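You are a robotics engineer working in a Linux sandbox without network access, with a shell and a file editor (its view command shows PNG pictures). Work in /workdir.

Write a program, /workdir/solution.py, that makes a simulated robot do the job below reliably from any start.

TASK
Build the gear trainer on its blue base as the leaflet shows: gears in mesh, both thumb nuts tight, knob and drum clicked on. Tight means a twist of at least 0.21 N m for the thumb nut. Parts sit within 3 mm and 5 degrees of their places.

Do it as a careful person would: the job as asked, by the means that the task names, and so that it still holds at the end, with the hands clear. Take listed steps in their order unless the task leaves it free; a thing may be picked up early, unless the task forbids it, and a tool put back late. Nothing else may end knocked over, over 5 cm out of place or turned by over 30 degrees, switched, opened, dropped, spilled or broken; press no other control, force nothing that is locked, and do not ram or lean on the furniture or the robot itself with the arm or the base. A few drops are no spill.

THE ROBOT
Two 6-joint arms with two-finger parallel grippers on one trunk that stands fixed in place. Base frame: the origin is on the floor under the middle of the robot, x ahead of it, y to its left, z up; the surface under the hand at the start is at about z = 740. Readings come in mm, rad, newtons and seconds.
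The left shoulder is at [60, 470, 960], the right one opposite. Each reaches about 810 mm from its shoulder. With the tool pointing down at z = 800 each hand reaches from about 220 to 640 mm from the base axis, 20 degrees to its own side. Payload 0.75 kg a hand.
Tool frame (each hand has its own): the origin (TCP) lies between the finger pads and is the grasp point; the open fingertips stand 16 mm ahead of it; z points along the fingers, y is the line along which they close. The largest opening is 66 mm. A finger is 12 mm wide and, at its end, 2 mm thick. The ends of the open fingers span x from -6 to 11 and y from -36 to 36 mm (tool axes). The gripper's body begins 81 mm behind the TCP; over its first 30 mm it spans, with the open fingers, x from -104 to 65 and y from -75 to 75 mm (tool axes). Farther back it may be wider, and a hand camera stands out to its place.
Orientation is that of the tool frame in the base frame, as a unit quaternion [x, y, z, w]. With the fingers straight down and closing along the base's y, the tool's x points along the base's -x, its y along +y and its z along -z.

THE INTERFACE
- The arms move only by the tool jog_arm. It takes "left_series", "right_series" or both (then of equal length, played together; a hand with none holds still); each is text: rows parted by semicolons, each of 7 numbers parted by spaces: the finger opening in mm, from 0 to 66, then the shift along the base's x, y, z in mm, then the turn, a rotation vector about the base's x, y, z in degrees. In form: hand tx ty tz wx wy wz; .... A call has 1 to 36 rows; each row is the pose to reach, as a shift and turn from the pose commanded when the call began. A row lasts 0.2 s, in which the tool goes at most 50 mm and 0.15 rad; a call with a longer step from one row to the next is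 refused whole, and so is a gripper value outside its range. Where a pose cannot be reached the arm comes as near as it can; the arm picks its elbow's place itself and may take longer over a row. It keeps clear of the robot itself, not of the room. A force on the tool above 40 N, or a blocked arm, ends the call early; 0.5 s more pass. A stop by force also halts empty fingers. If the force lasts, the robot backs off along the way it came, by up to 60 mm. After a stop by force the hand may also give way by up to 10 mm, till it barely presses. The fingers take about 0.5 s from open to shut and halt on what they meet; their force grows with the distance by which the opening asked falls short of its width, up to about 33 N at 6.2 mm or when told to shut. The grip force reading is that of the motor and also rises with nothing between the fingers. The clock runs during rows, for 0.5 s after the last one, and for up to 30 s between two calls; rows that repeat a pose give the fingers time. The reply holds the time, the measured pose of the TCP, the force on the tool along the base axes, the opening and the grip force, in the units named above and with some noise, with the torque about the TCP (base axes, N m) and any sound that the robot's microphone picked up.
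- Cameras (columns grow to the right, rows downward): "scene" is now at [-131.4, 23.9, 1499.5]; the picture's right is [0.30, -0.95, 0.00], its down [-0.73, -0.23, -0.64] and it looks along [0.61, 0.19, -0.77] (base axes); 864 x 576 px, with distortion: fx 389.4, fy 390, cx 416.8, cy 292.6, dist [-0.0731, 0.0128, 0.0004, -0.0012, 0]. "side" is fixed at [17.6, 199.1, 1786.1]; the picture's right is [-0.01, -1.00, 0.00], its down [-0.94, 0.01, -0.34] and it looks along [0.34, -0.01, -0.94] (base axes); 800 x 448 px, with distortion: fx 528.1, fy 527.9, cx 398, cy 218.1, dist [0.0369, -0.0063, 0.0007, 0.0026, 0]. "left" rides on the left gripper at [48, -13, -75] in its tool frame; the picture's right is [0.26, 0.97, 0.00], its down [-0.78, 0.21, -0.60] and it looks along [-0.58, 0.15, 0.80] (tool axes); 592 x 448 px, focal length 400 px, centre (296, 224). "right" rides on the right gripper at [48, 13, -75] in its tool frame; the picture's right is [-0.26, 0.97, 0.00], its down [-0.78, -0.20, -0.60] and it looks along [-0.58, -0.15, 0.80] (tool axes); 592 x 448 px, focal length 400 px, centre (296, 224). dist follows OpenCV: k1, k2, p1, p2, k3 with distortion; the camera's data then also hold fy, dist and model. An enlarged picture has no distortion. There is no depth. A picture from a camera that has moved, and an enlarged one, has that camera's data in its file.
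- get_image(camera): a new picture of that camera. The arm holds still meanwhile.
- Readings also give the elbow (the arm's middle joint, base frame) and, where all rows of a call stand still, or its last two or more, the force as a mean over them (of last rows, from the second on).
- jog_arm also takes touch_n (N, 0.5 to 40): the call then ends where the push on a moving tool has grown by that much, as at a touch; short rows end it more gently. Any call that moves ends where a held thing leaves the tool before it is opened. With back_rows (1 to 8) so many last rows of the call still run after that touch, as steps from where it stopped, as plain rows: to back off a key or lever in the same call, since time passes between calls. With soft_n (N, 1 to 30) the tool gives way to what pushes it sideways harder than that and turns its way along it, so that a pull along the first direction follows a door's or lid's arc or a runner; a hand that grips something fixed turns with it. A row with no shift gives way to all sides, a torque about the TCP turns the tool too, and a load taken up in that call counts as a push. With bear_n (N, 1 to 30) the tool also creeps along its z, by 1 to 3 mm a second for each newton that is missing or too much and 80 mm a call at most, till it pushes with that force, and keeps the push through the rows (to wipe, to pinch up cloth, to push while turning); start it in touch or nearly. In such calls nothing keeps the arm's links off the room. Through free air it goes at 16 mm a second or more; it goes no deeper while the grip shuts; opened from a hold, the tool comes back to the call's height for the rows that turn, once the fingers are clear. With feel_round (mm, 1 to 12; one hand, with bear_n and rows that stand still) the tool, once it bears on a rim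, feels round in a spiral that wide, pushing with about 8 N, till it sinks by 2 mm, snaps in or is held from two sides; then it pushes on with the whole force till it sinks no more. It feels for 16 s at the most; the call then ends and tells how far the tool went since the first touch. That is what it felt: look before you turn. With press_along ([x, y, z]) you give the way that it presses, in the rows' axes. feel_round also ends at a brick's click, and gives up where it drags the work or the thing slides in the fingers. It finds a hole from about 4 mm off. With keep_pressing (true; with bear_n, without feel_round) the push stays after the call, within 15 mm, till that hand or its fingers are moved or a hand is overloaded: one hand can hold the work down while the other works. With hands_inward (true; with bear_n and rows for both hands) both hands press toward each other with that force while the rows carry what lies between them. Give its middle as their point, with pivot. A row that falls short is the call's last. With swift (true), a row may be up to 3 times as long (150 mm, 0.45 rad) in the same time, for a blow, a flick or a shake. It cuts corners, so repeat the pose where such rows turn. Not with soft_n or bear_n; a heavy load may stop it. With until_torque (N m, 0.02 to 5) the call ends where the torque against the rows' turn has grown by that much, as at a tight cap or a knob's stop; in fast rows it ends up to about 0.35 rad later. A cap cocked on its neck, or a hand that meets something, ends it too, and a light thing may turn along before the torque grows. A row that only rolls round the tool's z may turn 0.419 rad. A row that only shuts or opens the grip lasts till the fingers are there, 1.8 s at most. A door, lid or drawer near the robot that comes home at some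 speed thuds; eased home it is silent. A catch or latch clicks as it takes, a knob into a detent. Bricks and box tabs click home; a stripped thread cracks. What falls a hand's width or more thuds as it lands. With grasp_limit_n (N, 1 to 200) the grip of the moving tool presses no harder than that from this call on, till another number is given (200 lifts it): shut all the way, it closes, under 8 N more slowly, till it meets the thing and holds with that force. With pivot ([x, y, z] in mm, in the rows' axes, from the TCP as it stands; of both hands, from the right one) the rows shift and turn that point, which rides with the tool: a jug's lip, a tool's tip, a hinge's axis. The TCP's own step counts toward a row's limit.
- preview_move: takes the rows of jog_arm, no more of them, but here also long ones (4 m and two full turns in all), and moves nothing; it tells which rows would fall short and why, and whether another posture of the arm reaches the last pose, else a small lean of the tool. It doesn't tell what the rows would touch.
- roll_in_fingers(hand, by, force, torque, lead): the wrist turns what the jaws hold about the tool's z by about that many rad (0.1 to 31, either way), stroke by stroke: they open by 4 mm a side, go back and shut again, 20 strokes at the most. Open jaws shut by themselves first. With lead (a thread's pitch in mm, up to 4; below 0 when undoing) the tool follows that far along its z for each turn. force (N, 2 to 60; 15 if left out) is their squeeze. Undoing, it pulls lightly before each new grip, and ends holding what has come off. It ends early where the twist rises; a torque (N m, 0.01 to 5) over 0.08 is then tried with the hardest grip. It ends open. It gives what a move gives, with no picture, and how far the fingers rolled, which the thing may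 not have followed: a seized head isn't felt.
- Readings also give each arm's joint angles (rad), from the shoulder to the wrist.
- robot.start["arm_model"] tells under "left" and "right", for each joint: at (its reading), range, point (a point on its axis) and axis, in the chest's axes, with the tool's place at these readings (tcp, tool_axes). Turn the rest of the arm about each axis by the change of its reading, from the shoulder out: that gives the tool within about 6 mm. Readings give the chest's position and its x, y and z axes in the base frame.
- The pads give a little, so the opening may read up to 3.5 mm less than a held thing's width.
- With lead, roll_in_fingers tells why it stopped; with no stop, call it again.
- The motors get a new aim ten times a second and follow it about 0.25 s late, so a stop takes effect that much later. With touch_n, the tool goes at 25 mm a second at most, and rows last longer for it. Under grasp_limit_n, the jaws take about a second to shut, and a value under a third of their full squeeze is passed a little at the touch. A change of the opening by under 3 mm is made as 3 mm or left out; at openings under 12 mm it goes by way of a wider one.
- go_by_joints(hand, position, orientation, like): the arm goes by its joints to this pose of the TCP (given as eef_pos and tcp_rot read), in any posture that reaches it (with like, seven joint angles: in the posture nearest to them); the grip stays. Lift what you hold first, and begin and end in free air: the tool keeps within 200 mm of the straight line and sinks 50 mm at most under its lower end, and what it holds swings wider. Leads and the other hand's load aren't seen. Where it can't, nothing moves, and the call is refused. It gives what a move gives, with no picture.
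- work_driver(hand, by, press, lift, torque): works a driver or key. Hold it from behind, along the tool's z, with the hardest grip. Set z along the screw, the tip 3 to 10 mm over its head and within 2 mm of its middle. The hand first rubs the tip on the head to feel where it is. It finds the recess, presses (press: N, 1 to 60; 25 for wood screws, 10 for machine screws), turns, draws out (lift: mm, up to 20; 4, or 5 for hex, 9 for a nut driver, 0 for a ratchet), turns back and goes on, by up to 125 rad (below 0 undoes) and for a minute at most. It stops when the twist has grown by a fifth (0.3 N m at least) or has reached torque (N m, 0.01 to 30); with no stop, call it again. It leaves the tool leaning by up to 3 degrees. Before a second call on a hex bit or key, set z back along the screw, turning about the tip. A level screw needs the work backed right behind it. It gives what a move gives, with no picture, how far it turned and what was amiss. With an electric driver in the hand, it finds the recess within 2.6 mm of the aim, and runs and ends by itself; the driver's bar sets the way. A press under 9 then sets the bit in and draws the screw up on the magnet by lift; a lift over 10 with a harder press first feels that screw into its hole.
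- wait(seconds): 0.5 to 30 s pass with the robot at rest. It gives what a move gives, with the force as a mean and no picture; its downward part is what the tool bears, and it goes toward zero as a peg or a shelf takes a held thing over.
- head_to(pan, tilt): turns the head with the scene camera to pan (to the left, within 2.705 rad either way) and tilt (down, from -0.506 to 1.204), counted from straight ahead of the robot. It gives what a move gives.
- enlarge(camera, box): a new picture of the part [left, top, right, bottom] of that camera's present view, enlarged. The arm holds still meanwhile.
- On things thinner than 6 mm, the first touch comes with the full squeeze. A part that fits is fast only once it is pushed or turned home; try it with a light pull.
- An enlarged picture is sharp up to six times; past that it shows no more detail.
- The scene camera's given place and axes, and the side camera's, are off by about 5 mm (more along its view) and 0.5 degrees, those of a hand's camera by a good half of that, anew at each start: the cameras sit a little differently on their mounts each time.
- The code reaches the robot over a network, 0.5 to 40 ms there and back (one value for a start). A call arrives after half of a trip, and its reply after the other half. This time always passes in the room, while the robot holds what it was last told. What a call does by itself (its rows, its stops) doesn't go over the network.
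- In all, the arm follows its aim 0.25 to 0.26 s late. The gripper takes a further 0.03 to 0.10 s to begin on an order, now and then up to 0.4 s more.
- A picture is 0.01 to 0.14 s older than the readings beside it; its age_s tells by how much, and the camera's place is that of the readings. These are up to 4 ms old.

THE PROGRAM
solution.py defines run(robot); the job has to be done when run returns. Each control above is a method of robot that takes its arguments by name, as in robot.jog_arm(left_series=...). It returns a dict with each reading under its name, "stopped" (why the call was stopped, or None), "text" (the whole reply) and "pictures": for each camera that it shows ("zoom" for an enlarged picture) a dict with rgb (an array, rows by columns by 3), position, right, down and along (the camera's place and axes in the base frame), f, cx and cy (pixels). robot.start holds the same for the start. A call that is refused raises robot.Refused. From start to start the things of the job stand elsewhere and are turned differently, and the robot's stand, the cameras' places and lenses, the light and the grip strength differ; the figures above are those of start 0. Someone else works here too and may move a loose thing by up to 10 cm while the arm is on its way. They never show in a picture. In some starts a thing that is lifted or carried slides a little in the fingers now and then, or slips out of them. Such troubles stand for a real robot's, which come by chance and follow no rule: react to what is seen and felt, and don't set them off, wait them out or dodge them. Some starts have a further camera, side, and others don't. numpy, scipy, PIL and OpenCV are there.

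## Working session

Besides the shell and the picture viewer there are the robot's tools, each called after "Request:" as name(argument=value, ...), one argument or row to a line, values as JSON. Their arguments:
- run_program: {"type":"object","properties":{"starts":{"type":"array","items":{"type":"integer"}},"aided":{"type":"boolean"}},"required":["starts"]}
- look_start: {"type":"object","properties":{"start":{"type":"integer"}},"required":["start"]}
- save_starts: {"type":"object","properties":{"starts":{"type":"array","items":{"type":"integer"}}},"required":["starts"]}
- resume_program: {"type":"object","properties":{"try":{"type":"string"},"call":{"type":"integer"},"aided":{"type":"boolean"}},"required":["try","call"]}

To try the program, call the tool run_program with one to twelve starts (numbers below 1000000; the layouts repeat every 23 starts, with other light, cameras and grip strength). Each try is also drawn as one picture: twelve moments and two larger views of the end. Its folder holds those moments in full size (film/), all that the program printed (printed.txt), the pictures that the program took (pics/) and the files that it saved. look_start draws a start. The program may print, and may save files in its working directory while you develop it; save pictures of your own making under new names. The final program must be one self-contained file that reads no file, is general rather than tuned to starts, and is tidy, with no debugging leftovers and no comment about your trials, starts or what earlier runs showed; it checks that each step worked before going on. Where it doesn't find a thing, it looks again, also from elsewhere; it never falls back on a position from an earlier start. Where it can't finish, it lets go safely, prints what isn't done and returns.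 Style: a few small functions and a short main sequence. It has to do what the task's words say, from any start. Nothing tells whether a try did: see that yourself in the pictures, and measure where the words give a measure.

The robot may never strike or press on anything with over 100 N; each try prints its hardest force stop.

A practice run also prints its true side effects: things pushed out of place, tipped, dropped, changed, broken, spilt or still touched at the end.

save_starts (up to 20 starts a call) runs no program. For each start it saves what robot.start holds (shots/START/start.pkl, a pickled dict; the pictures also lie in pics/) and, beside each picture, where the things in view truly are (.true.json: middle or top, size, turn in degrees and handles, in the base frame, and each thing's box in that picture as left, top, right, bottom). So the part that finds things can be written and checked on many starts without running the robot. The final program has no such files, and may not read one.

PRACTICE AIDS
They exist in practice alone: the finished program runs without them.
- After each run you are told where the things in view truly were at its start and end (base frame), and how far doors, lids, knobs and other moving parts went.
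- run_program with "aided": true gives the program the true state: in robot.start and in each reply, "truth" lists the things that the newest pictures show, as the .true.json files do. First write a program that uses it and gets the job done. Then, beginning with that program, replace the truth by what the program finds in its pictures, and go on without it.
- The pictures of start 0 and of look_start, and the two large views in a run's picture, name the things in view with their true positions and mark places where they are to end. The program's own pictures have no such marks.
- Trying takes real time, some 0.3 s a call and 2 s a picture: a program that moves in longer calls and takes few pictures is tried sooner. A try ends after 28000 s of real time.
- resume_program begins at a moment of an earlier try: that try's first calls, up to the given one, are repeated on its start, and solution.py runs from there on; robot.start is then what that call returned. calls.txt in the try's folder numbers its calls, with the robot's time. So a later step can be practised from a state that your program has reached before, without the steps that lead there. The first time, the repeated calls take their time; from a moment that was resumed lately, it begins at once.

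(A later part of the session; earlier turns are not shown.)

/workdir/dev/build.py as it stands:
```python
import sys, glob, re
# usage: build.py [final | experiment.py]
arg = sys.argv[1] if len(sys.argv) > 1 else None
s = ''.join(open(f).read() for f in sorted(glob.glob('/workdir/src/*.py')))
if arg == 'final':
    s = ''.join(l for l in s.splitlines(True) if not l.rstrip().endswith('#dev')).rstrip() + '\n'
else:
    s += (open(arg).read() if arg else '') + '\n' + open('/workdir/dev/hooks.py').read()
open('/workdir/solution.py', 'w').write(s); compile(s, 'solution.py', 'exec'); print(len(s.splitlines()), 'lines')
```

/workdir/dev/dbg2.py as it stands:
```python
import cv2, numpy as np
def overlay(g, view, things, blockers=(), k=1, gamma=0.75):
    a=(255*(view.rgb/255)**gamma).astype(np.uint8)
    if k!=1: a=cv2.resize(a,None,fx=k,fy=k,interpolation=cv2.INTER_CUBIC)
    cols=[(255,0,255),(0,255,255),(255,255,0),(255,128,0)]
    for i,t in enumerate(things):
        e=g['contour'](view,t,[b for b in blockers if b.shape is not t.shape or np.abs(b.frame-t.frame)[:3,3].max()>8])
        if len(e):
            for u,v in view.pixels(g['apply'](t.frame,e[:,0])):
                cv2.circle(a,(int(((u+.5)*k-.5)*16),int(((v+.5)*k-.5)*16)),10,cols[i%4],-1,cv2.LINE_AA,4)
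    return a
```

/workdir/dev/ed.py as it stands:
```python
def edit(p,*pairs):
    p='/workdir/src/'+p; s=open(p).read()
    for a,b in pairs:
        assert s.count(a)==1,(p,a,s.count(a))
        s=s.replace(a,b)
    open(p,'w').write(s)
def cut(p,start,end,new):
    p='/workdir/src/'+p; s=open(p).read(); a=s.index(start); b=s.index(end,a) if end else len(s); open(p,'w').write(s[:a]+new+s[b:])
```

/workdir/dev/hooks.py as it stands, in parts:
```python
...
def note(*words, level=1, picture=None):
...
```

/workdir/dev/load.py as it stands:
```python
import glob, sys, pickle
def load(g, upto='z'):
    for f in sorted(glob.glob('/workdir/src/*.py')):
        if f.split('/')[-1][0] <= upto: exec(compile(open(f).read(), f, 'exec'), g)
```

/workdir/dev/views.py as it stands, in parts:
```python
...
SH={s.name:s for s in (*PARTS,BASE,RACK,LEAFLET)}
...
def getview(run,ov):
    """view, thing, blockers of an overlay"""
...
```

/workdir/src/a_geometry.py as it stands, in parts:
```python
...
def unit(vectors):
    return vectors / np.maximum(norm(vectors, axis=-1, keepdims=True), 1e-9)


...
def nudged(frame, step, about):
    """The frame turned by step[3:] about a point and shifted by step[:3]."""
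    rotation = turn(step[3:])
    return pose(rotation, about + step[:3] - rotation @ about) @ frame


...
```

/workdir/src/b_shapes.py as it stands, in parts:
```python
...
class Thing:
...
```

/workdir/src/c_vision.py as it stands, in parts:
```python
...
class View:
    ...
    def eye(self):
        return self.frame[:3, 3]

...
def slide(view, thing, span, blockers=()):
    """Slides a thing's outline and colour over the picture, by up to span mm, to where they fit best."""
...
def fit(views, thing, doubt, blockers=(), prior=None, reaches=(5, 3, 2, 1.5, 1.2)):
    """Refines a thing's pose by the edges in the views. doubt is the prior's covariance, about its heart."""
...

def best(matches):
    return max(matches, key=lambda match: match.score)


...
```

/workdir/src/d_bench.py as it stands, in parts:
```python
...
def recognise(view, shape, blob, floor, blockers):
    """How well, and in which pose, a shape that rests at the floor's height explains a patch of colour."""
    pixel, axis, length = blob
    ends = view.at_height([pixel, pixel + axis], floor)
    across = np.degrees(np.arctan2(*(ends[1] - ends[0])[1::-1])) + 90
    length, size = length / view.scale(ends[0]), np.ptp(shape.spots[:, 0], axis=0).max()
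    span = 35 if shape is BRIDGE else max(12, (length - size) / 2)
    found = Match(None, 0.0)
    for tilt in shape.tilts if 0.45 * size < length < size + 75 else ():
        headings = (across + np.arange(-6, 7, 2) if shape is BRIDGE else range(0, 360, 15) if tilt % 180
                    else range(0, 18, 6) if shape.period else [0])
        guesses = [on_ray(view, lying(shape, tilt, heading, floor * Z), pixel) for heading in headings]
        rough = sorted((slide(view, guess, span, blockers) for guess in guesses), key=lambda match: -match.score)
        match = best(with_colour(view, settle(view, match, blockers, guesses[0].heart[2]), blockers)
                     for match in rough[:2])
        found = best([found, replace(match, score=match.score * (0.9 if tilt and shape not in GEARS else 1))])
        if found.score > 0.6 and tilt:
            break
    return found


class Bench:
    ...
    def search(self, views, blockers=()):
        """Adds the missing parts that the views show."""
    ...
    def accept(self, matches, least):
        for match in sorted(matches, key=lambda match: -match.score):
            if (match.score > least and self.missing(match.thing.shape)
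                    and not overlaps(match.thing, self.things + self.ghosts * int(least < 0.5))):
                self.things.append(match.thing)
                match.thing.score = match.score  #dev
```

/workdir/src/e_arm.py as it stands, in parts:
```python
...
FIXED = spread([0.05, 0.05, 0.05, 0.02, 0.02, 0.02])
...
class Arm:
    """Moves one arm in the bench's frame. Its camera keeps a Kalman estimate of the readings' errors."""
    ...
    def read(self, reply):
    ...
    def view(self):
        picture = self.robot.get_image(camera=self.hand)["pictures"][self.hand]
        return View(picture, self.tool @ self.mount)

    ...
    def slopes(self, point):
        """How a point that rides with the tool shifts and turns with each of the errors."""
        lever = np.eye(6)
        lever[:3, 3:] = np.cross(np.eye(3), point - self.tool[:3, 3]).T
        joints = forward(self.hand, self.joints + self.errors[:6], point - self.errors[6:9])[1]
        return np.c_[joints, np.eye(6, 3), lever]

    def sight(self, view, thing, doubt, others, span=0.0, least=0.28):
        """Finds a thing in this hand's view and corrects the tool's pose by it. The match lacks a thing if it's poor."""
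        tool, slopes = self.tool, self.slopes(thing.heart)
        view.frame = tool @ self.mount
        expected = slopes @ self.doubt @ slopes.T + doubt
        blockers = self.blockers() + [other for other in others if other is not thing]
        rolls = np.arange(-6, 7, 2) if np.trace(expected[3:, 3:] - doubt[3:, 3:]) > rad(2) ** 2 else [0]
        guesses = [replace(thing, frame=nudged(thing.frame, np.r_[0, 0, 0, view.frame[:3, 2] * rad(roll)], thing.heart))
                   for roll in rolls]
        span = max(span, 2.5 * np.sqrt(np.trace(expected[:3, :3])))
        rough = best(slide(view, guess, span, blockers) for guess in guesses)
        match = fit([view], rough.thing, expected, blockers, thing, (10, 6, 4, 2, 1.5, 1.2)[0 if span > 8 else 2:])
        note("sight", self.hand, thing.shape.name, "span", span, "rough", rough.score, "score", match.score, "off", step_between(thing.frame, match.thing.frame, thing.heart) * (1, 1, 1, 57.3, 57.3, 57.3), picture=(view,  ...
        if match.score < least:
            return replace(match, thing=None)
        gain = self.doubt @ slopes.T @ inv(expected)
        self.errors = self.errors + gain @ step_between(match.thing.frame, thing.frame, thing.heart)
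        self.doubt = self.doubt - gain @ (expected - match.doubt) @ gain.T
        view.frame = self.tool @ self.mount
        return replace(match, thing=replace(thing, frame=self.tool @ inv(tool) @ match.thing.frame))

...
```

```bash
cd /workdir && ls runs | tail -30; cat dev/views.py; cat dev/tr.sh dev/lg.sh dev/res.sh; bash dev/tr.sh 023 | head -70
```

```text
013_start0
014_start0
014_start2
015_start2
016_start2
017_start0
017_start2
017_start3
018_start3
019_start0
019_start1
019_start2
019_start4
019_start5
019_start7
020_start4
021_start1
021_start10
021_start3
021_start6
021_start8
021_start9
022_start3
022_start9
023_start11
023_start24
023_start25
023_start27
023_start30
023_start5
import sys,glob,json; sys.path.insert(0,'/workdir/dev')
from load import *; load(globals())
from PIL import Image
from dbg2 import overlay; from mont import mont
np.set_printoptions(precision=2,suppress=True,linewidth=200)
SH={s.name:s for s in (*PARTS,BASE,RACK,LEAFLET)}
def recs(p):
    f=open(p,'rb')
    while True:
        try: yield pickle.load(f)
        except EOFError: return
def getview(run,ov):
    """view, thing, blockers of an overlay"""
    r=[r for r in recs(f'/workdir/runs/{run}/views.pkl') if r[0]==ov][0]
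    calls=[int(l.split()[0]) for l in open(f'/workdir/runs/{run}/calls.txt') if l.split()[-1] in('get_image','enlarge')]
    pngs=sorted((p for p in glob.glob(f'/workdir/runs/{run}/pics/*.png') if '/000_' not in p),key=lambda p:int(p.split('/')[-1].split('_')[0]))
    png=pngs[calls.index(r[1])]
    v=View(dict(rgb=np.array(Image.open(png).convert('RGB')),f=r[3],cx=r[4][0],cy=r[4][1]),r[2])
    import re
    gap=66
    for l in open(f'/workdir/runs/{run}/log.txt'):
        m=re.match(r'\s*c(\d+) .*gap (\S+)',l)
        if m and int(m[1])<=r[1]: gap=float(m[2])
    mk=lambda n,f: Thing(fingers_shape(gap) if n=='fingers' else SH[n],f)
    return v,mk(*r[5][0]),[mk(*b) for b in r[6]]
def crop(v,t,half=60,k=4,over=None):
    u,w=v.pixels(t.heart).astype(int); a=overlay(globals(),v,[t] if over else [],[],k)
    a=np.pad(a,((half*k,)*2,(half*k,)*2,(0,0))); return a[w*k:(w+2*half)*k,u*k:(u+2*half)*k]
#!/bin/bash
# tr.sh RUNPREFIX : troubles per start
for d in /workdir/runs/$1*; do r=$(basename $d); echo "== $r"; /workdir/dev/lg.sh $r | grep -E "TROUBLE|NOT HOME|WAIT|FAST|TEXT|CRASH|look round" | grep -vE "torque grew|snap|left the tool" | cut -c1-150 | head -${2:-14}; done
#!/bin/bash
# lg.sh RUN [from] [to] [all]
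f=$(ls -d /workdir/runs/$1*|head -1)/log.txt
awk -v a=${2:-0} -v b=${3:-99999} '{n=substr($1,2)+0; if(n>=a&&n<=b)print}' $f | if [ -z "$4" ]; then grep -v '^  '; else cat; fi | grep -v 'stops so far' | sed -E 's/ +/ /g; s/\[ /[/g; s/\. / /g; s/\.\]/]/g; s/-0( |\])/0\1/g; s/; the commanded pose.*//; s/, approached as far as the arm can//; s/ \(the readings are from.*//; s/ \(1 is at the shoulder\)//' | cut -c1-200
#!/bin/bash
# res.sh RUN CALL : build a solution that resumes from that checkpoint
echo "RESUME = '/workdir/runs/$1/ck$(printf %04d $2).pkl'" > /tmp/res.py; ls /workdir/runs/$1/ck$(printf %04d $2).pkl && python /workdir/dev/build.py /tmp/res.py
== 023_start11
c64 t141 TROUBLE the bush isn't where it was
c123 t254 TROUBLE the white gear isn't where it was
c137 t294 look round ['white gear'] 120 0
c140 t305 look round ['white gear'] -120 0
c142 t308 look round ['white gear'] 120 170
c144 t316 look round ['white gear'] -120 170
c152 t353 TROUBLE the white gear isn't where it was
c166 t391 look round ['white gear'] 120 0
c169 t402 look round ['white gear'] -120 0
c171 t406 look round ['white gear'] 120 170
c173 t418 look round ['white gear'] -120 170
c178 t435 look round ['white gear'] 120 340
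c180 t450 look round ['white gear'] -120 340
c182 t457 look round ['white gear'] 120 -170
== 023_start24
c449 t896 FAST True [0 0 0 0 0 0 55] counted 0.01 seen [0.2 0.1 1 ]
c570 t1210 FAST True [0 0 0 0 0 0 0 38] counted 0.04 seen [0.2 0 0.4]
== 023_start25
c79 t166 TROUBLE the bush isn't where it was
c446 t947 FAST True [0 0 0 0 0 0 41] counted 0.00 seen [0.4 0.3 0.6]
c561 t1246 FAST True [0 0 0 0 0 0 41] counted 0.04 seen [-0.1 0 0.5]
== 023_start27
c107 t224 TROUBLE the fingers missed the white gear
c151 t334 TEXT stopped in row 7 (left hand): the force on the tool passed its limit at 40 N
c151 t334 TROUBLE the left arm was stopped on its way: stopped in row 7 (left hand): the force on the tool passed its limit at 40 N
c152 t336 TEXT stopped in row 7 (left hand): the force on the tool passed its limit at 40 N
c152 t336 TROUBLE the left arm was stopped on its way: stopped in row 7 (left hand): the force on the tool passed its limit at 40 N
c373 t739 TROUBLE the right hand can't get to its place
c374 t742 TEXT stopped in row 14 (right hand): the arm was blocked
c374 t742 TROUBLE the bridge slipped out of the fingers
c384 t753 look round ['bridge'] 120 0
c387 t760 look round ['bridge'] -120 0
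c389 t763 look round ['bridge'] 120 170
c393 t776 look round ['bridge'] -120 170
c395 t779 look round ['bridge'] 120 340
c397 t784 look round ['bridge'] -120 340
== 023_start30
c357 t675 TEXT right hand out of reach: row 19 (row 19: joint 5 at its end; short by 17.0 mm and 0.052 rad)
c361 t682 TROUBLE the thumb nut isn't where it was
c362 t685 TEXT right hand out of reach: row 11 (row 11: joint 5 at its end; short by 16.0 mm and 0.0 rad)
c376 t710 TEXT right hand out of reach: row 19 (row 19: joint 5 at its end; short by 10.0 mm and 0.035 rad)
c475 t994 FAST True [0 0 0 0 0 0 38] counted 0.00 seen [-0.1 -0.1 0 ]
c613 t1344 FAST True [0 0 0 0 0 0 28 37] counted 0.04 seen [0.5 0.1 0.4]
c702 t1526 TEXT stopped in row 4 (right hand): the force on the tool passed its limit at 42 N
c703 t1527 TROUBLE the drum isn't fast
== 023_start5
c513 t991 FAST True [0 0 0 0 0 0 27 33 28 26 31] counted 0.06 seen [0 -0.1 1.2]
c659 t1332 FAST True [0 0 0 0 0 0 30 29 30] counted 0.08 seen [0.1 0.5 1.3]
```

```bash
cd /workdir && cat dev/nut.py dev/ov.py dev/scores.py; ls runs/023_start11 | head -50; ls runs/023_start11/pics | head
```

```text
import sys,re
f=open(f'/workdir/runs/{sys.argv[1]}/log.txt').read().splitlines(); out=''
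for l in f:
    if 'stroke' in l:
        m=re.search(r'(c\d+) .*stroke (\d+) to (\S+) height (\S+) felt (\S+) T \[(.*)\] gap (\S+) free (\w+)',l)
        out+=f"\n{m[1]} s{m[2]} to {float(m[3]):.0f} h{float(m[4]):.1f} felt {float(m[5]):.1f} Tz {float(m[6].split()[2]):.0f} gap {float(m[7]):.0f} {'' if m[8]=='True' else 'STOP'} "
    elif 'twist' in l:
        m=re.search(r'twist (\S+) T \[(.*)\]',l); out+=f"{float(m[2].split()[2]):.0f} "
    elif 'FAST' in l: out+='\n'+l
    elif 'left the tool' in l or 'passed its limit' in l: out+=' <'+l[l.index('):')+3:][:22]+'>'
print(out)
import sys,cv2; sys.path.insert(0,'/workdir/dev'); from mont import mont
# ov.py RUN n n n ... -> /tmp/a.png
import glob
d=glob.glob(f'/workdir/runs/{sys.argv[1]}*')[0]; ns=sys.argv[2:]
mont([cv2.imread(f'{d}/ov{int(n):03d}.jpg')[...,::-1] for n in ns],'/tmp/a.png',min(3,len(ns)) if len(ns)!=4 else 2,1.0 if len(ns)<=4 else 0.8,ns)
import sys,re,glob,numpy as np,collections
np.set_printoptions(precision=2,suppress=True,linewidth=200)
S=collections.defaultdict(list); low=[]
for pre in sys.argv[1:]:
  for d in sorted(glob.glob(f'/workdir/runs/{pre}*')):
    for l in open(d+'/log.txt'):
        m=re.search(r'(c\d+) t\d+ sight (\w+) ([a-z ]+) span (\S+) rough (\S+) score (\S+) off \[(.*?)\] \[ov(\d+)',l)
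        if m:
            off=np.array(m[7].split(),float); S[m[3]].append((float(m[6]),np.linalg.norm(off[:3]),float(m[4])))
            if m[3]=='base' and (float(m[6])<0.45 or float(m[4])<20 and np.linalg.norm(off[:3])>3): low.append((d[-10:],m[1],m[2],m[4],m[6],off[:3],m[8]))
        m=re.search(r'load (\w+) ([a-z ]+) first (\S+) score (\S+) off \(tool\) \[(.*?)\]',l)
        if m: S['held '+m[2]].append((float(m[4]),np.linalg.norm(np.array(m[5].split(),float)[:3]),0))
for k,v in S.items(): v=np.array(v); print(f'{k:16}',len(v),'score',np.percentile(v[:,0],[0,2,10,50]),'off',np.percentile(v[:,1],[50,90,98,100]))
for l in low[:40]: print(*l)
calls.txt
ck0037.pkl
ck0060.pkl
ck0064.pkl
ck0095.pkl
ck0117.pkl
ck0123.pkl
ck0152.pkl
ck0191.pkl
ck0217.pkl
ck0256.pkl
ck0288.pkl
film
film.png
log.txt
moves.pkl
ov001.jpg
ov002.jpg
ov003.jpg
ov004.jpg
ov005.jpg
ov006.jpg
ov007.jpg
ov008.jpg
ov009.jpg
ov010.jpg
ov011.jpg
ov012.jpg
ov013.jpg
ov014.jpg
ov015.jpg
ov016.jpg
ov017.jpg
ov018.jpg
ov019.jpg
ov020.jpg
ov021.jpg
ov022.jpg
ov023.jpg
ov024.jpg
ov025.jpg
ov026.jpg
ov027.jpg
ov028.jpg
ov029.jpg
ov030.jpg
ov031.jpg
ov032.jpg
ov033.jpg
ov034.jpg
000_left.json
000_left.png
000_right.json
000_right.png
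000_scene.json
000_scene.png
000_side.json
000_side.png
004_scene.json
004_scene.png
```

```bash
cd /workdir && bash dev/lg.sh 023_start11 0 40 | head -40; python dev/ov.py 023_start11 1 2 3 4 5 6
```

```text
c15 t25 mount left 0.90 [-1.5 -1.9 4 ]
c15 t25 sight left base span 83.16 rough 0.24 score 0.32 off [1.6 0.8 19.1 1.6 0.1 0.2] [ov001 n15]
c15 t25 sight left base span 2.48 rough 0.27 score 0.32 off [-0.1 0.1 0.2 0.1 0.1 0.1] [ov002 n15]
c18 t31 sight left base span 4.47 rough 0.16 score 0.26 off [0.6 0 0.5 0 -0.1 0 ] [ov003 n18]
c21 t40 sight left base span 4.43 rough 0.15 score 0.11 off [4 0.5 0.1 -0.1 -0.4 0.4] [ov004 n21]
c24 t47 sight left base span 4.56 rough 0.18 score 0.24 off [-0.7 -1 0.2 -0.3 0.1 -0.1] [ov005 n24]
c26 t52 sight left base span 4.61 rough 0.31 score 0.33 off [4.2 1 0.7 -0.1 -0.4 0.6] [ov006 n26]
c26 t52 sight left base span 2.35 rough 0.31 score 0.34 off [0.1 0.1 0 0 0 0 ] [ov007 n26]
c26 t52 calibrated left [1.4 0.1 0.7 0 -2.1 1.2] [9 13.7 -19.4 -0.8 -0.2 -0.2] sd [0.4 0.6 0.6 0.3 0.8 0.5 3.6 2.6 6 0.4 0.5 0.4 0.1 0.1 0.1]
c31 t67 mount right 0.88 [0.2 -0.7 -0.9]
c31 t67 sight right base span 80.88 rough 0.37 score 0.82 off [19.2 -4.2 -0.4 1.1 -1 0.3] [ov008 n31]
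c31 t67 sight right base span 1.19 rough 0.61 score 0.82 off [0 -0.1 0.1 0 0 0 ] [ov009 n31]
c34 t74 sight right base span 4.15 rough 0.35 score 0.79 off [-0.7 0.2 0.3 0 0.1 -0.2] [ov010 n34]
c34 t74 sight right base span 1.27 rough 0.35 score 0.79 off [0 0 0.1 0 0 0 ] [ov011 n34]
c37 t82 sight right base span 3.38 rough 0.37 score 0.81 off [0.4 -0.7 0.3 -0.1 -0.1 0 ] [ov012 n37]
c37 t82 sight right base span 1.16 rough 0.37 score 0.81 off [0 0 0 0 0 0] [ov013 n37]
c37 t82 calibrated right [0.4 0.4 0 -0.3 1 0.6] [-12 7.9 4.1 -0.1 0.3 -0.2] sd [0.5 0.6 0.7 0.1 0.9 0.5 2.7 3.6 5.9 0.4 0.4 0.4 0.1 0.1 0.1]
c37 t82 CHECKPOINT 0 cpu 11.74
c37 t82 LEG bush 0 [339.3 -113 750.9] tilt 0.05 right 0.00 last lean -0.05 slack 18
c40 t96 sight right bush span 20 rough 0.77 score 0.61 off [0.6 1.7 0.1 0 0 0 ] [ov014 n40]
```

View /tmp/a.png

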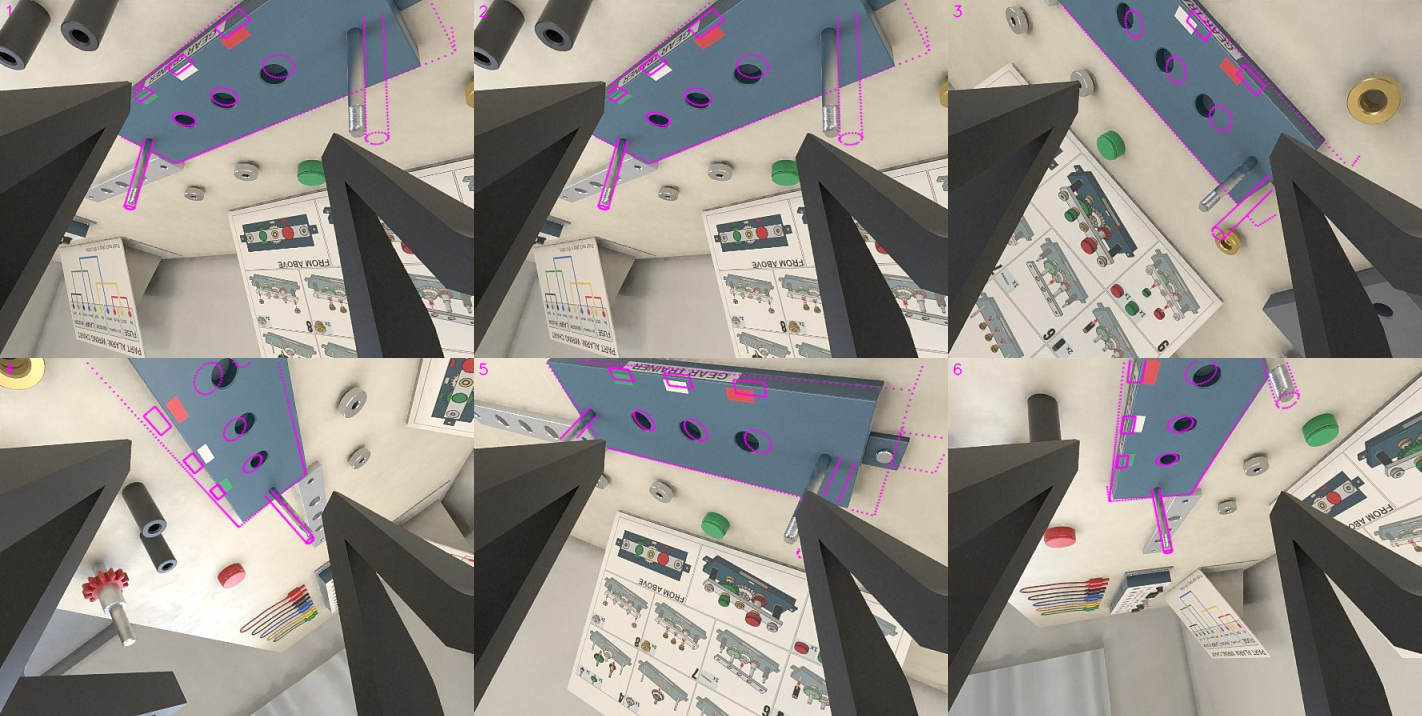

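```bash
cd /workdir && cat dev/load.py && cat > /tmp/e1.py <<'EOF'
exec(open('/workdir/dev/ed.py').read())
edit('e_arm.py',
("""        expected = slopes @ self.doubt @ slopes.T + doubt
        blockers = self.blockers() + [other for other in others if other is not thing]
        rolls = np.arange(-6, 7, 2) if np.trace(expected[3:, 3:] - doubt[3:, 3:]) > rad(2) ** 2 else [0]
        guesses = [replace(thing, frame=nudged(thing.frame, np.r_[0, 0, 0, view.frame[:3, 2] * rad(roll)], thing.heart))
                   for roll in rolls]
        span = max(span, 2.5 * np.sqrt(np.trace(expected[:3, :3])))
        rough = best(slide(view, guess, span, blockers) for guess in guesses)
        match = fit([view], rough.thing, expected, blockers, thing, (10, 6, 4, 2, 1.5, 1.2)[0 if span > 8 else 2:])
        note("sight", self.hand, thing.shape.name, "span", span, "rough", rough.score,""",
"""        own = slopes @ self.doubt @ slopes.T
        expected, blockers = own + doubt, self.blockers() + [other for other in others if other is not thing]
        guesses = scattered(view, thing, own) if np.trace(own[3:, 3:]) > rad(2) ** 2 else [thing]
        span = max(span, 2.5 * np.sqrt(np.trace(expected[:3, :3])))
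        rough = ranked(slide(view, guess, span, blockers) for guess in guesses)
        reaches = (10, 6, 4, 2, 1.5, 1.2)[0 if span > 8 else 2:]
        match = best(fit([view], start.thing, expected, blockers, thing, reaches) for start in rough[:5])
        note("sight", self.hand, thing.shape.name, "span", span, "rough", rough[0].score,"""))
edit('c_vision.py',
("""def best(matches):
    return max(matches, key=lambda match: match.score)
""","""def ranked(matches):
    return sorted(matches, key=lambda match: -match.score)


def best(matches):
    return ranked(matches)[0]


def scattered(view, thing, doubt, count=40):
    \"\"\"Guesses at a doubtful pose that differ in their turn and in their distance from the eye.\"\"\"
    steps, ray = np.random.default_rng(0).multivariate_normal(np.zeros(6), 1.5 * doubt, count), unit(thing.heart - view.eye)
    return [thing] + [replace(thing, frame=nudged(thing.frame, np.r_[ray * (ray @ step[:3]), step[3:]], thing.heart))
                      for step in steps]
"""))
edit('d_bench.py',
("rough = sorted((slide(view, guess, span, blockers) for guess in guesses), key=lambda match: -match.score)","rough = ranked(slide(view, guess, span, blockers) for guess in guesses)"),
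("for match in sorted(matches, key=lambda match: -match.score):","for match in ranked(matches):"))
EOF
python /tmp/e1.py && python dev/build.py
cat > dev/calib.py <<'EOF'
exec(open('/workdir/dev/views.py').read())
import re,time
class R: pass
for run in sys.argv[1:]:
  for d in sorted(glob.glob(f'/workdir/runs/{run}*')):
    r=d.split('/')[-1]
    ck=sorted(glob.glob(d+'/ck*.pkl'))
    if not ck: continue
    arms,rest,things,left,_=pickle.load(open(ck[0],'rb'))
    things=[Thing(SH[n],f,l) for n,f,l in things]
    L=open(d+'/log.txt').read().splitlines()
    for k,l in enumerate(L):
        if ' mount ' in l:
            hand=l.split()[3]; ov=int(re.search(r'ov(\d+)',L[k+1])[1]); old=re.search(r'score (\S+) off (\[.*?\])',L[k+1])
            v,t,bl=getview(r,ov)
            st=[a for a in arms if a['hand']==hand][0]
            tool=bl[0].frame
            rb=R(); rb.start={f'{hand}_eef_pos':tool[:3,3],f'{hand}_tcp_rot':Rotation.from_matrix(tool[:3,:3]).as_quat(),f'{hand}_finger_gap':66}
            a=Arm(rb,hand); a.mount=st['mount']
            t0=time.time(); m=a.sight(v,things[0],FIXED,things)
            print(r,hand,'old',old[1],old[2],'new %.2f'%m.score,np.degrees(a.errors[:6]),a.errors[6:9],'%.1fs'%(time.time()-t0))
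EOF
python dev/calib.py 019 021 023
```

```text
import glob, sys, pickle
def load(g, upto='z'):
    for f in sorted(glob.glob('/workdir/src/*.py')):
        if f.split('/')[-1][0] <= upto: exec(compile(open(f).read(), f, 'exec'), g)
1772 linesTraceback (most recent call last):
  File "/workdir/dev/calib.py", line 20, in <module>
    t0=time.time(); m=a.sight(v,things[0],FIXED,things)
                      ~~~~~~~^^^^^^^^^^^^^^^^^^^^^^^^^^
  File "/workdir/src/e_arm.py", line 221, in sight
    note("sight", self.hand, thing.shape.name, "span", span, "rough", rough[0].score, "score", match.score, "off", step_between(thing.frame, match.thing.frame, thing.heart) * (1, 1, 1, 57.3, 57.3, 57.3), picture=(view, [match.thing], blockers))  #dev
    ^^^^
NameError: name 'note' is not defined. Did you mean: 'None'?
```

```bash
cd /workdir && sed -i 's/^class R: pass/class R: pass\nnote=lambda *a,**k: None/' dev/calib.py && python dev/calib.py 019 021 023
```

```text
019_start0 left old 0.80 [-1.2  1.8 -1.3  0.8 -1.8 -0.5] new 0.82 [-0.26  0.08 -0.02  1.81  0.81 -0.25] [10.36  1.47  2.26] 1.7s
019_start0 right old 0.77 [-6.  19.7 16.2  4.  -0.6 -2.8] new 0.77 [-0.19  0.28  0.25  0.06  3.17 -3.44] [16.17 -4.19  1.75] 1.6s
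019_start1 left old 0.80 [15.   9.8 -2.6  3.1 -2.  -0.8] new 0.81 [-0.14 -0.21 -0.07  3.63 -0.67  0.15] [-3.23  7.92  1.06] 1.5s
019_start1 right old 0.84 [ 7.4 -1.2 -3.  -1.1  0.2  1.1] new 0.84 [ 0.09 -0.14 -0.01  0.02 -0.84  1.24] [-9.93 -3.28 -0.69] 1.5s
019_start2 left old 0.82 [-12.2   3.1  -1.   -0.    0.3   0.5] new 0.81 [-0.12  0.06 -0.1  -0.15 -0.15 -0.56] [ 9.93 -3.34  0.73] 1.6s
019_start2 right old 0.81 [-11.8   3.2  -0.6  -0.2   0.7   0.6] new 0.82 [-0.28 -0.01 -0.04 -0.67 -0.53  0.54] [ 4.43 -1.9  -0.95] 1.6s
019_start4 left old 0.79 [-13.4 -10.    5.6   0.2  -5.3  -3.4] new 0.80 [-0.8   0.15  0.08  3.78  2.46  1.78] [22.69  1.32  4.3 ] 1.5s
019_start4 right old 0.84 [-11.    2.   -1.2  -0.2   0.5   0.8] new 0.85 [-0.26 -0.02 -0.08 -0.13 -0.43  0.58] [ 6.27 -1.68  0.52] 1.7s
019_start5 left old 0.80 [ 1.6 -4.   2.5 -2.5 -0.1  0.2] new 0.79 [ 0.2   0.14  0.1  -1.68  1.64  0.21] [ 0.28 -9.02  2.39] 1.6s
019_start5 right old 0.83 [-0.4  5.2  1.4  0.3  1.2  1.2] new 0.82 [ 0.02 -0.03  0.01 -1.32 -0.56  1.39] [-7.94 -2.24 -2.41] 1.8s
019_start7 left old 0.76 [-9.9  2.9  0.5 -0.2 -1.1  2.8] new 0.76 [-0.06  0.12 -0.06  1.97  0.95 -3.61] [20.54 -0.16  2.64] 1.7s
019_start7 right old 0.83 [-11.    7.9  -2.1  -1.   -0.5  -0.9] new 0.84 [-0.39 -0.05 -0.04  1.69 -0.29 -1.9 ] [ 12.7  -12.22   0.35] 1.8s
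021_start1 left old 0.81 [15.   9.8 -2.6  3.2 -2.  -0.7] new 0.81 [-0.13 -0.21 -0.07  3.61 -0.7   0.11] [-3.38  8.07  0.94] 1.5s
021_start1 right old 0.83 [ 7.6 -1.  -3.1 -1.1  0.2  1. ] new 0.83 [ 0.09 -0.14 -0.01  0.08 -0.8   1.17] [-9.8  -3.6  -0.55] 1.5s
021_start10 left old 0.51 [-6.  -0.9 -0.4  0.9 -0.7 -0.7] new 0.77 [-0.3   0.15 -0.01 -2.8  -0.81  2.51] [ -5.78 -10.14  -4.55] 1.6s
021_start10 right old 0.81 [-1.9 -1.5 -1.5 -1.5 -1.3  3.8] new 0.81 [-0.47  0.03 -0.04  2.11  0.38  2.47] [ 7.26 -3.37  1.74] 1.6s
021_start3 left old 0.84 [-3.2 -0.1 -1.6  0.3  0.7  2.4] new 0.85 [ 0.08 -0.07 -0.04  0.21 -0.54 -2.43] [ 2.58  4.87 -0.05] 1.5s
021_start3 right old 0.83 [-4.4 -6.2 -1.5 -1.3 -0.3  1.9] new 0.83 [-0.17 -0.02 -0.08  0.45 -0.83  1.66] [ 1.09  2.18 -1.15] 1.4s
021_start6 left old 0.80 [ -5.  -10.9  -0.6   0.2  -0.9  -1.9] new 0.81 [-0.54 -0.    0.03  0.78  0.5   1.3 ] [6.01 7.87 0.92] 1.5s
021_start6 right old 0.83 [-4.1 -9.3 -2.9 -0.7  0.1 -3.6] new 0.83 [ 0.19 -0.02 -0.11  1.78 -0.37 -4.09] [11.74 -0.14  1.16] 1.4s
021_start8 left old 0.83 [-9.9  1.4 -0.9 -0.2  0.5  5.6] new 0.83 [ 0.17  0.03 -0.08  0.45 -0.17 -5.58] [13.3   3.31  0.56] 1.4s
021_start8 right old 0.83 [-11.6   9.4   6.3   2.6  -0.3  -1.8] new 0.84 [-0.21  0.22  0.08 -0.63  1.93 -1.92] [15.45  3.29  2.13] 1.4s
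021_start9 left old 0.79 [ 0.6  0.9 -2.6 -0.   3.5  1.1] new 0.79 [ 0.43 -0.21 -0.08 -2.56 -2.06 -0.26] [-17.04   2.4   -3.37] 1.5s
021_start9 right old 0.81 [ 5.4 -0.6  4.6  2.6  0.7 -1.9] new 0.81 [ 0.37  0.14  0.08 -2.07  1.26 -0.92] [-3.49  9.26  0.66] 1.5s
023_start11 left old 0.32 [ 1.6  0.8 19.1  1.6  0.1  0.2] new 0.80 [ 0.02  0.01  0.16 -0.99  0.83  2.86] [-17.87   9.17  -0.96] 1.5s
023_start11 right old 0.82 [19.2 -4.2 -0.4  1.1 -1.   0.3] new 0.82 [ 0.41  0.02  0.12 -0.35  1.36  0.78] [-10.71   8.5    2.01] 1.6s
023_start24 left old 0.82 [ 2.2  3.1 -3.6  2.8 -1.8 -1.5] new 0.82 [-0.33 -0.14 -0.06  3.44 -0.56  0.  ] [ 5.42 10.    1.27] 1.5s
023_start24 right old 0.78 [-3.8 -5.8 -3.6 -1.2  0.5  1.3] new 0.78 [-0.08 -0.08 -0.09 -0.13 -1.04  1.3 ] [-1.75  1.33 -0.55] 1.4s
023_start25 left old 0.83 [-11.7   6.3  -0.2   0.    0.3   0. ] new 0.84 [-0.09  0.09 -0.1  -0.16 -0.21 -0.05] [ 9.28 -6.23  0.19] 1.4s
023_start25 right old 0.84 [-11.1   6.3  -0.5   0.    0.2   0.3] new 0.84 [-0.32 -0.   -0.02 -0.21 -0.07 -0.01] [ 7.02 -3.89  0.16] 1.5s
023_start27 left old 0.78 [  8.1 -22.    3.5   0.3  -5.2  -2.9] new 0.78 [-0.7  -0.02  0.17  3.92  2.4   1.91] [ 7.33 15.4   4.19] 1.5s
023_start27 right old 0.85 [  5.4 -10.2  -0.7  -0.4   0.4   0.5] new 0.85 [ 0.25 -0.05 -0.04  0.08 -0.48  0.77] [-6.29  6.2  -0.11] 1.5s
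023_start30 left old 0.79 [-1.1 -5.9 -1.3  0.2 -2.7  3.3] new 0.79 [-0.35  0.05  0.05  2.76  1.61 -3.94] [18.28  8.28  4.41] 1.5s
023_start30 right old 0.83 [-6.7 -1.9 -1.2 -0.7 -0.6 -1.1] new 0.83 [-0.12  0.01 -0.06  1.6  -0.07 -1.81] [11.18 -3.18  0.7 ] 1.5s
023_start5 left old 0.81 [ 1.7 -3.9  2.4 -2.4 -0.1  0.2] new 0.81 [ 0.19  0.14  0.09 -1.56  1.57  0.14] [ 0.29 -8.45  2.2 ] 1.5s
023_start5 right old 0.83 [-0.8  5.2  1.6  0.3  1.2  1. ] new 0.83 [ 0.02 -0.02  0.02 -1.3  -0.54  1.16] [-7.28 -2.28 -2.51] 1.5s
```

```bash
cd /workdir && bash dev/lg.sh 023_start30 640 730 | cut -c1-170 | tail -42; python dev/nut.py 023_start5 | cut -c1-140
```

```text
c657 t1450 sight left base span 2.55 rough 0.65 score 0.66 off [0 -0.4 0.2 -0.1 0 0 ] [ov157 n657]
c657 t1450 sight left knob span 12.85 rough 0.70 score 0.69 off [0.1 -0.7 0.1 -0.3 -0.6 -0.4] [ov158 n657]
c660 t1455 push 0 [1.3 -1.6 2.1] [-2.9 2 8.9] None
c661 t1456 TEXT heard: snap
c661 t1456 push 8 [-0.5 -0.4 0.5] [0.7 -1 17.8] None
c662 t1458 CHECKPOINT 15 cpu 56.56
c662 t1458 LEG drum -48.00 [569.7 -319 748.6] tilt 0.15 right 1.12 last lean -15.13 slack 18
c667 t1473 sight right drum span 20 rough 0.72 score 0.74 off [0.4 -0.7 0.1 0 0 0 ] [ov159 n667]
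c669 t1476 sight right drum span 5 rough 0.77 score 0.65 off [0.2 0.2 0 0 0 0 ] [ov160 n669]
c673 t1481 gripped drum gap 30.80 force 33.70 in tool [6.7 0.8 20.4] planned [6.5 0 20.3]
c673 t1481 turn 0.60 clash 0.00
c676 t1487 sight right base span 2.60 rough 0.30 score 0.76 off [-0.1 0.1 0 0 0 0 ] [ov161 n676]
c676 t1487 load right drum first 0.48 score 0.56 off (tool) [0.8 0 -0.5 0.3 -2.4 -0.5] [ov162 n676]
c678 t1489 sight right base span 2.16 rough 0.32 score 0.79 off [-0.2 0 -0.1 0 0 0 ] [ov163 n678]
c678 t1489 load right drum first 0.64 score 0.64 off (tool) [0 0 0 0 0 -0.1] [ov164 n678]
c683 t1495 sink aim 7.00 at [1.1 0.5 9.7 0.1 -0.5 0 ] F [-13.8 -15.8 2.9]
c685 t1501 sink aim 7.00 at [0 -1 5.6 0 -0.1 -0.3] F [-3.1 -2.9 1.6]
c686 t1503 sink aim -3 at [1.6 0.1 0.4 0.3 -0.5 -0.4] F [3.7 4.3 7.1]
c690 t1508 sight right base span 2.39 rough 0.32 score 0.81 off [0.1 0 0 0 0 0 ] [ov165 n690]
c690 t1508 sight right drum span 12.85 rough 0.73 score 0.69 off [0 -0.7 0.1 0.5 -0.8 0 ] [ov166 n690]
c690 t1508 DONE drum 0.58 0.05 0.96
c690 t1508 over drum right 20 0.72
c692 t1510 sight right base span 2.52 rough 0.21 score 0.66 off [-0.2 -0.1 -0.1 0 0 0 ] [ov167 n692]
c692 t1510 sight right drum span 12.87 rough 0.75 score 0.71 off [-0.1 -0.6 0.3 0.7 -1 0 ] [ov168 n692]
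c696 t1517 push 0 [1.9 0.5 2 ] [0.8 2.1 9.8] None
c697 t1518 push 8 [0.2 -1.2 1.2] [-7.1 -8.2 14.1] None
c698 t1520 push 15 [-0.6 -1.5 1.1] [-1.5 -2.8 22.4] None
c699 t1521 push 21 [-0.9 -1.9 1 ] [1.4 0.3 27.4] None
c700 t1523 push 26 [-0.8 -1.9 0.9] [0.6 -0.7 31.5] None
c701 t1524 push 30 [-0.9 -2.4 1.2] [-6.9 -7.8 30.1] None
c702 t1526 TEXT stopped in row 4 (right hand): the force on the tool passed its limit at 42 N
c702 t1526 push 36 [1 -4.6 2.1] [-2.4 -1.9 -0.2] stopped in row 4 (right hand): the force on the tool passed its limit at 42 N
c703 t1527 TROUBLE the drum isn't fast
c703 t1527 CHECKPOINT 15 cpu 58.44
c703 t1527 over drum right 20 0.72
c705 t1529 sight right base span 2.41 rough 0.25 score 0.75 off [0.4 0.1 0.1 0 0 0 ] [ov169 n705]
c705 t1529 sight right drum span 12.86 rough 0.74 score 0.72 off [0.1 -0.6 0.2 0.7 -1.2 0 ] [ov170 n705]
c711 t1538 push 0 [1.8 0.8 1.8] [-3.2 -2.2 7.2] None
c712 t1539 push 8 [0.8 -0.1 1.3] [4 5.4 17.6] None
c713 t1541 TEXT heard: snap
c713 t1541 push 15 [-0.7 -1.2 0.4] [5.1 3.7 24 ] None
c717 t1551 END real 1787.00 cpu 58.92

c387 s0 to -24 h7.5 felt 6.6 Tz 4 gap 27  
c388 s0 to 106 h7.0 felt 6.5 Tz 9 gap 27  
c389 s0 to 107 h6.6 felt 6.3 Tz -7 gap 27 STOP 8 6 5 6 6 7 
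c396 s0 to 154 h6.6 felt 6.7 Tz 7 gap 27  
c402 s0 to -25 h6.5 felt 5.8 Tz 2 gap 26  
c403 s0 to 105 h6.0 felt 5.8 Tz 2 gap 26  
c404 s0 to 155 h5.5 felt 5.5 Tz 2 gap 26  
c412 s0 to -24 h5.4 felt 4.8 Tz 8 gap 27  
c413 s0 to 106 h4.9 felt 4.4 Tz 4 gap 27  
c414 s0 to 107 h4.5 felt 4.3 Tz -7 gap 27 STOP 8 3 3 3 4 5 
c421 s0 to 154 h4.5 felt 4.0 Tz 8 gap 27  
c428 s0 to -24 h4.3 felt 3.5 Tz 4 gap 27  
c429 s0 to 105 h3.9 felt 3.1 Tz 7 gap 27  
c430 s0 to 155 h3.4 felt 3.1 Tz 6 gap 27  
c436 s0 to -24 h3.2 felt 3.5 Tz 5 gap 26  
c437 s0 to 105 h2.8 felt 3.5 Tz 9 gap 26  
c438 s0 to 155 h2.4 felt 3.3 Tz 3 gap 26  
c444 s0 to -25 h2.2 felt 1.4 Tz 3 gap 26  
c445 s0 to 58 h1.7 felt 1.5 Tz 8 gap 26  
c446 s0 to 141 h1.4 felt 1.1 Tz 1 gap 26  
c447 s0 to 155 h1.1 felt 1.0 Tz 4 gap 26  
c454 s0 to -71 h1.1 felt 0.8 Tz 8 gap 27  
c455 s0 to 12 h0.8 felt 0.5 Tz 3 gap 27  
c456 s0 to 63 h0.5 felt 0.3 Tz -2 gap 27 STOP 2 7 4 10 8 7 
c463 s0 to 152 h0.3 felt -0.1 Tz 6 gap 26  14 23 24 22 25 27 20 23 33 28 26 23 14 25 25 22 28 15 20 26 26 26 16 16 13 31 25 25 21 20 
c513 t991 FAST True [ 0.  0.  0.  0.  0.  0. 27. 33. 28. 26. 31.] counted 0.06 seen [ 0.  -0.1  1.2]
c545 s0 to -26 h7.5 felt 5.2 Tz 8 gap 27  
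c546 s0 to 104 h7.0 felt 4.5 Tz 5 gap 26  
c547 s0 to 155 h6.6 felt 4.5 Tz 6 gap 26  
c554 s0 to -93 h6.4 felt 5.8 Tz -5 gap 27 STOP 4 6 5 7 3 5 
c561 s0 to 43 h6.2 felt 5.2 Tz 2 gap 27  
c562 s0 to 155 h5.8 felt 4.6 Tz 3 gap 27  
c569 s0 to -25 h5.4 felt 6.9 Tz 4 gap 27  
c570 s0 to 104 h4.9 felt 6.3 Tz 2 gap 27  
c571 s0 to 154 h4.5 felt 6.1 Tz 7 gap 26  
c577 s0 to -86 h4.3 felt 2.4 Tz -1 gap 26 STOP 3 7 13 4 6 7 
c584 s0 to 50 h4.1 felt 1.6 Tz -1 gap 26  
c585 s0 to 155 h3.6 felt 1.1 Tz 0 gap 26  
c592 s0 to -26 h3.2 felt 4.1 Tz 7 gap 27  
c593 s0 to 104 h2.8 felt 3.6 Tz 2 gap 27  
c594 s0 to 155 h2.4 felt 3.4 Tz 4 gap 26  
c601 s0 to -25 h2.2 felt 1.8 Tz 3 gap 27  
c602 s0 to 57 h1.7 felt 1.6 Tz 4 gap 27  
c603 s0 to 58 h1.4 felt 1.4 Tz -1 gap 27 STOP 10 6 3 5 8 8 
c610 s0 to 147 h1.4 felt 1.2 Tz 3 gap 27  
c611 s0 to 154 h1.1 felt 1.1 Tz 4 gap 27  
c619 s0 to -88 h1.1 felt 1.6 Tz -2 gap 26 STOP 6 3 11 2 0 6 
c626 s0 to 1 h0.9 felt 1.0 Tz 2 gap 26  
c627 s0 to 83 h0.6 felt 0.8 Tz 1 gap 26  
c628 s0 to 154 h0.3 felt 0.7 Tz 6 gap 26  12 15 21 23 27 30 15 20 29 19 21 15 13 30 27 29 25 21 
c659 t1332 FAST True [ 0.  0.  0.  0.  0.  0. 30. 29. 30.] counted 0.08 seen [0.1 0.5 1.3]
```

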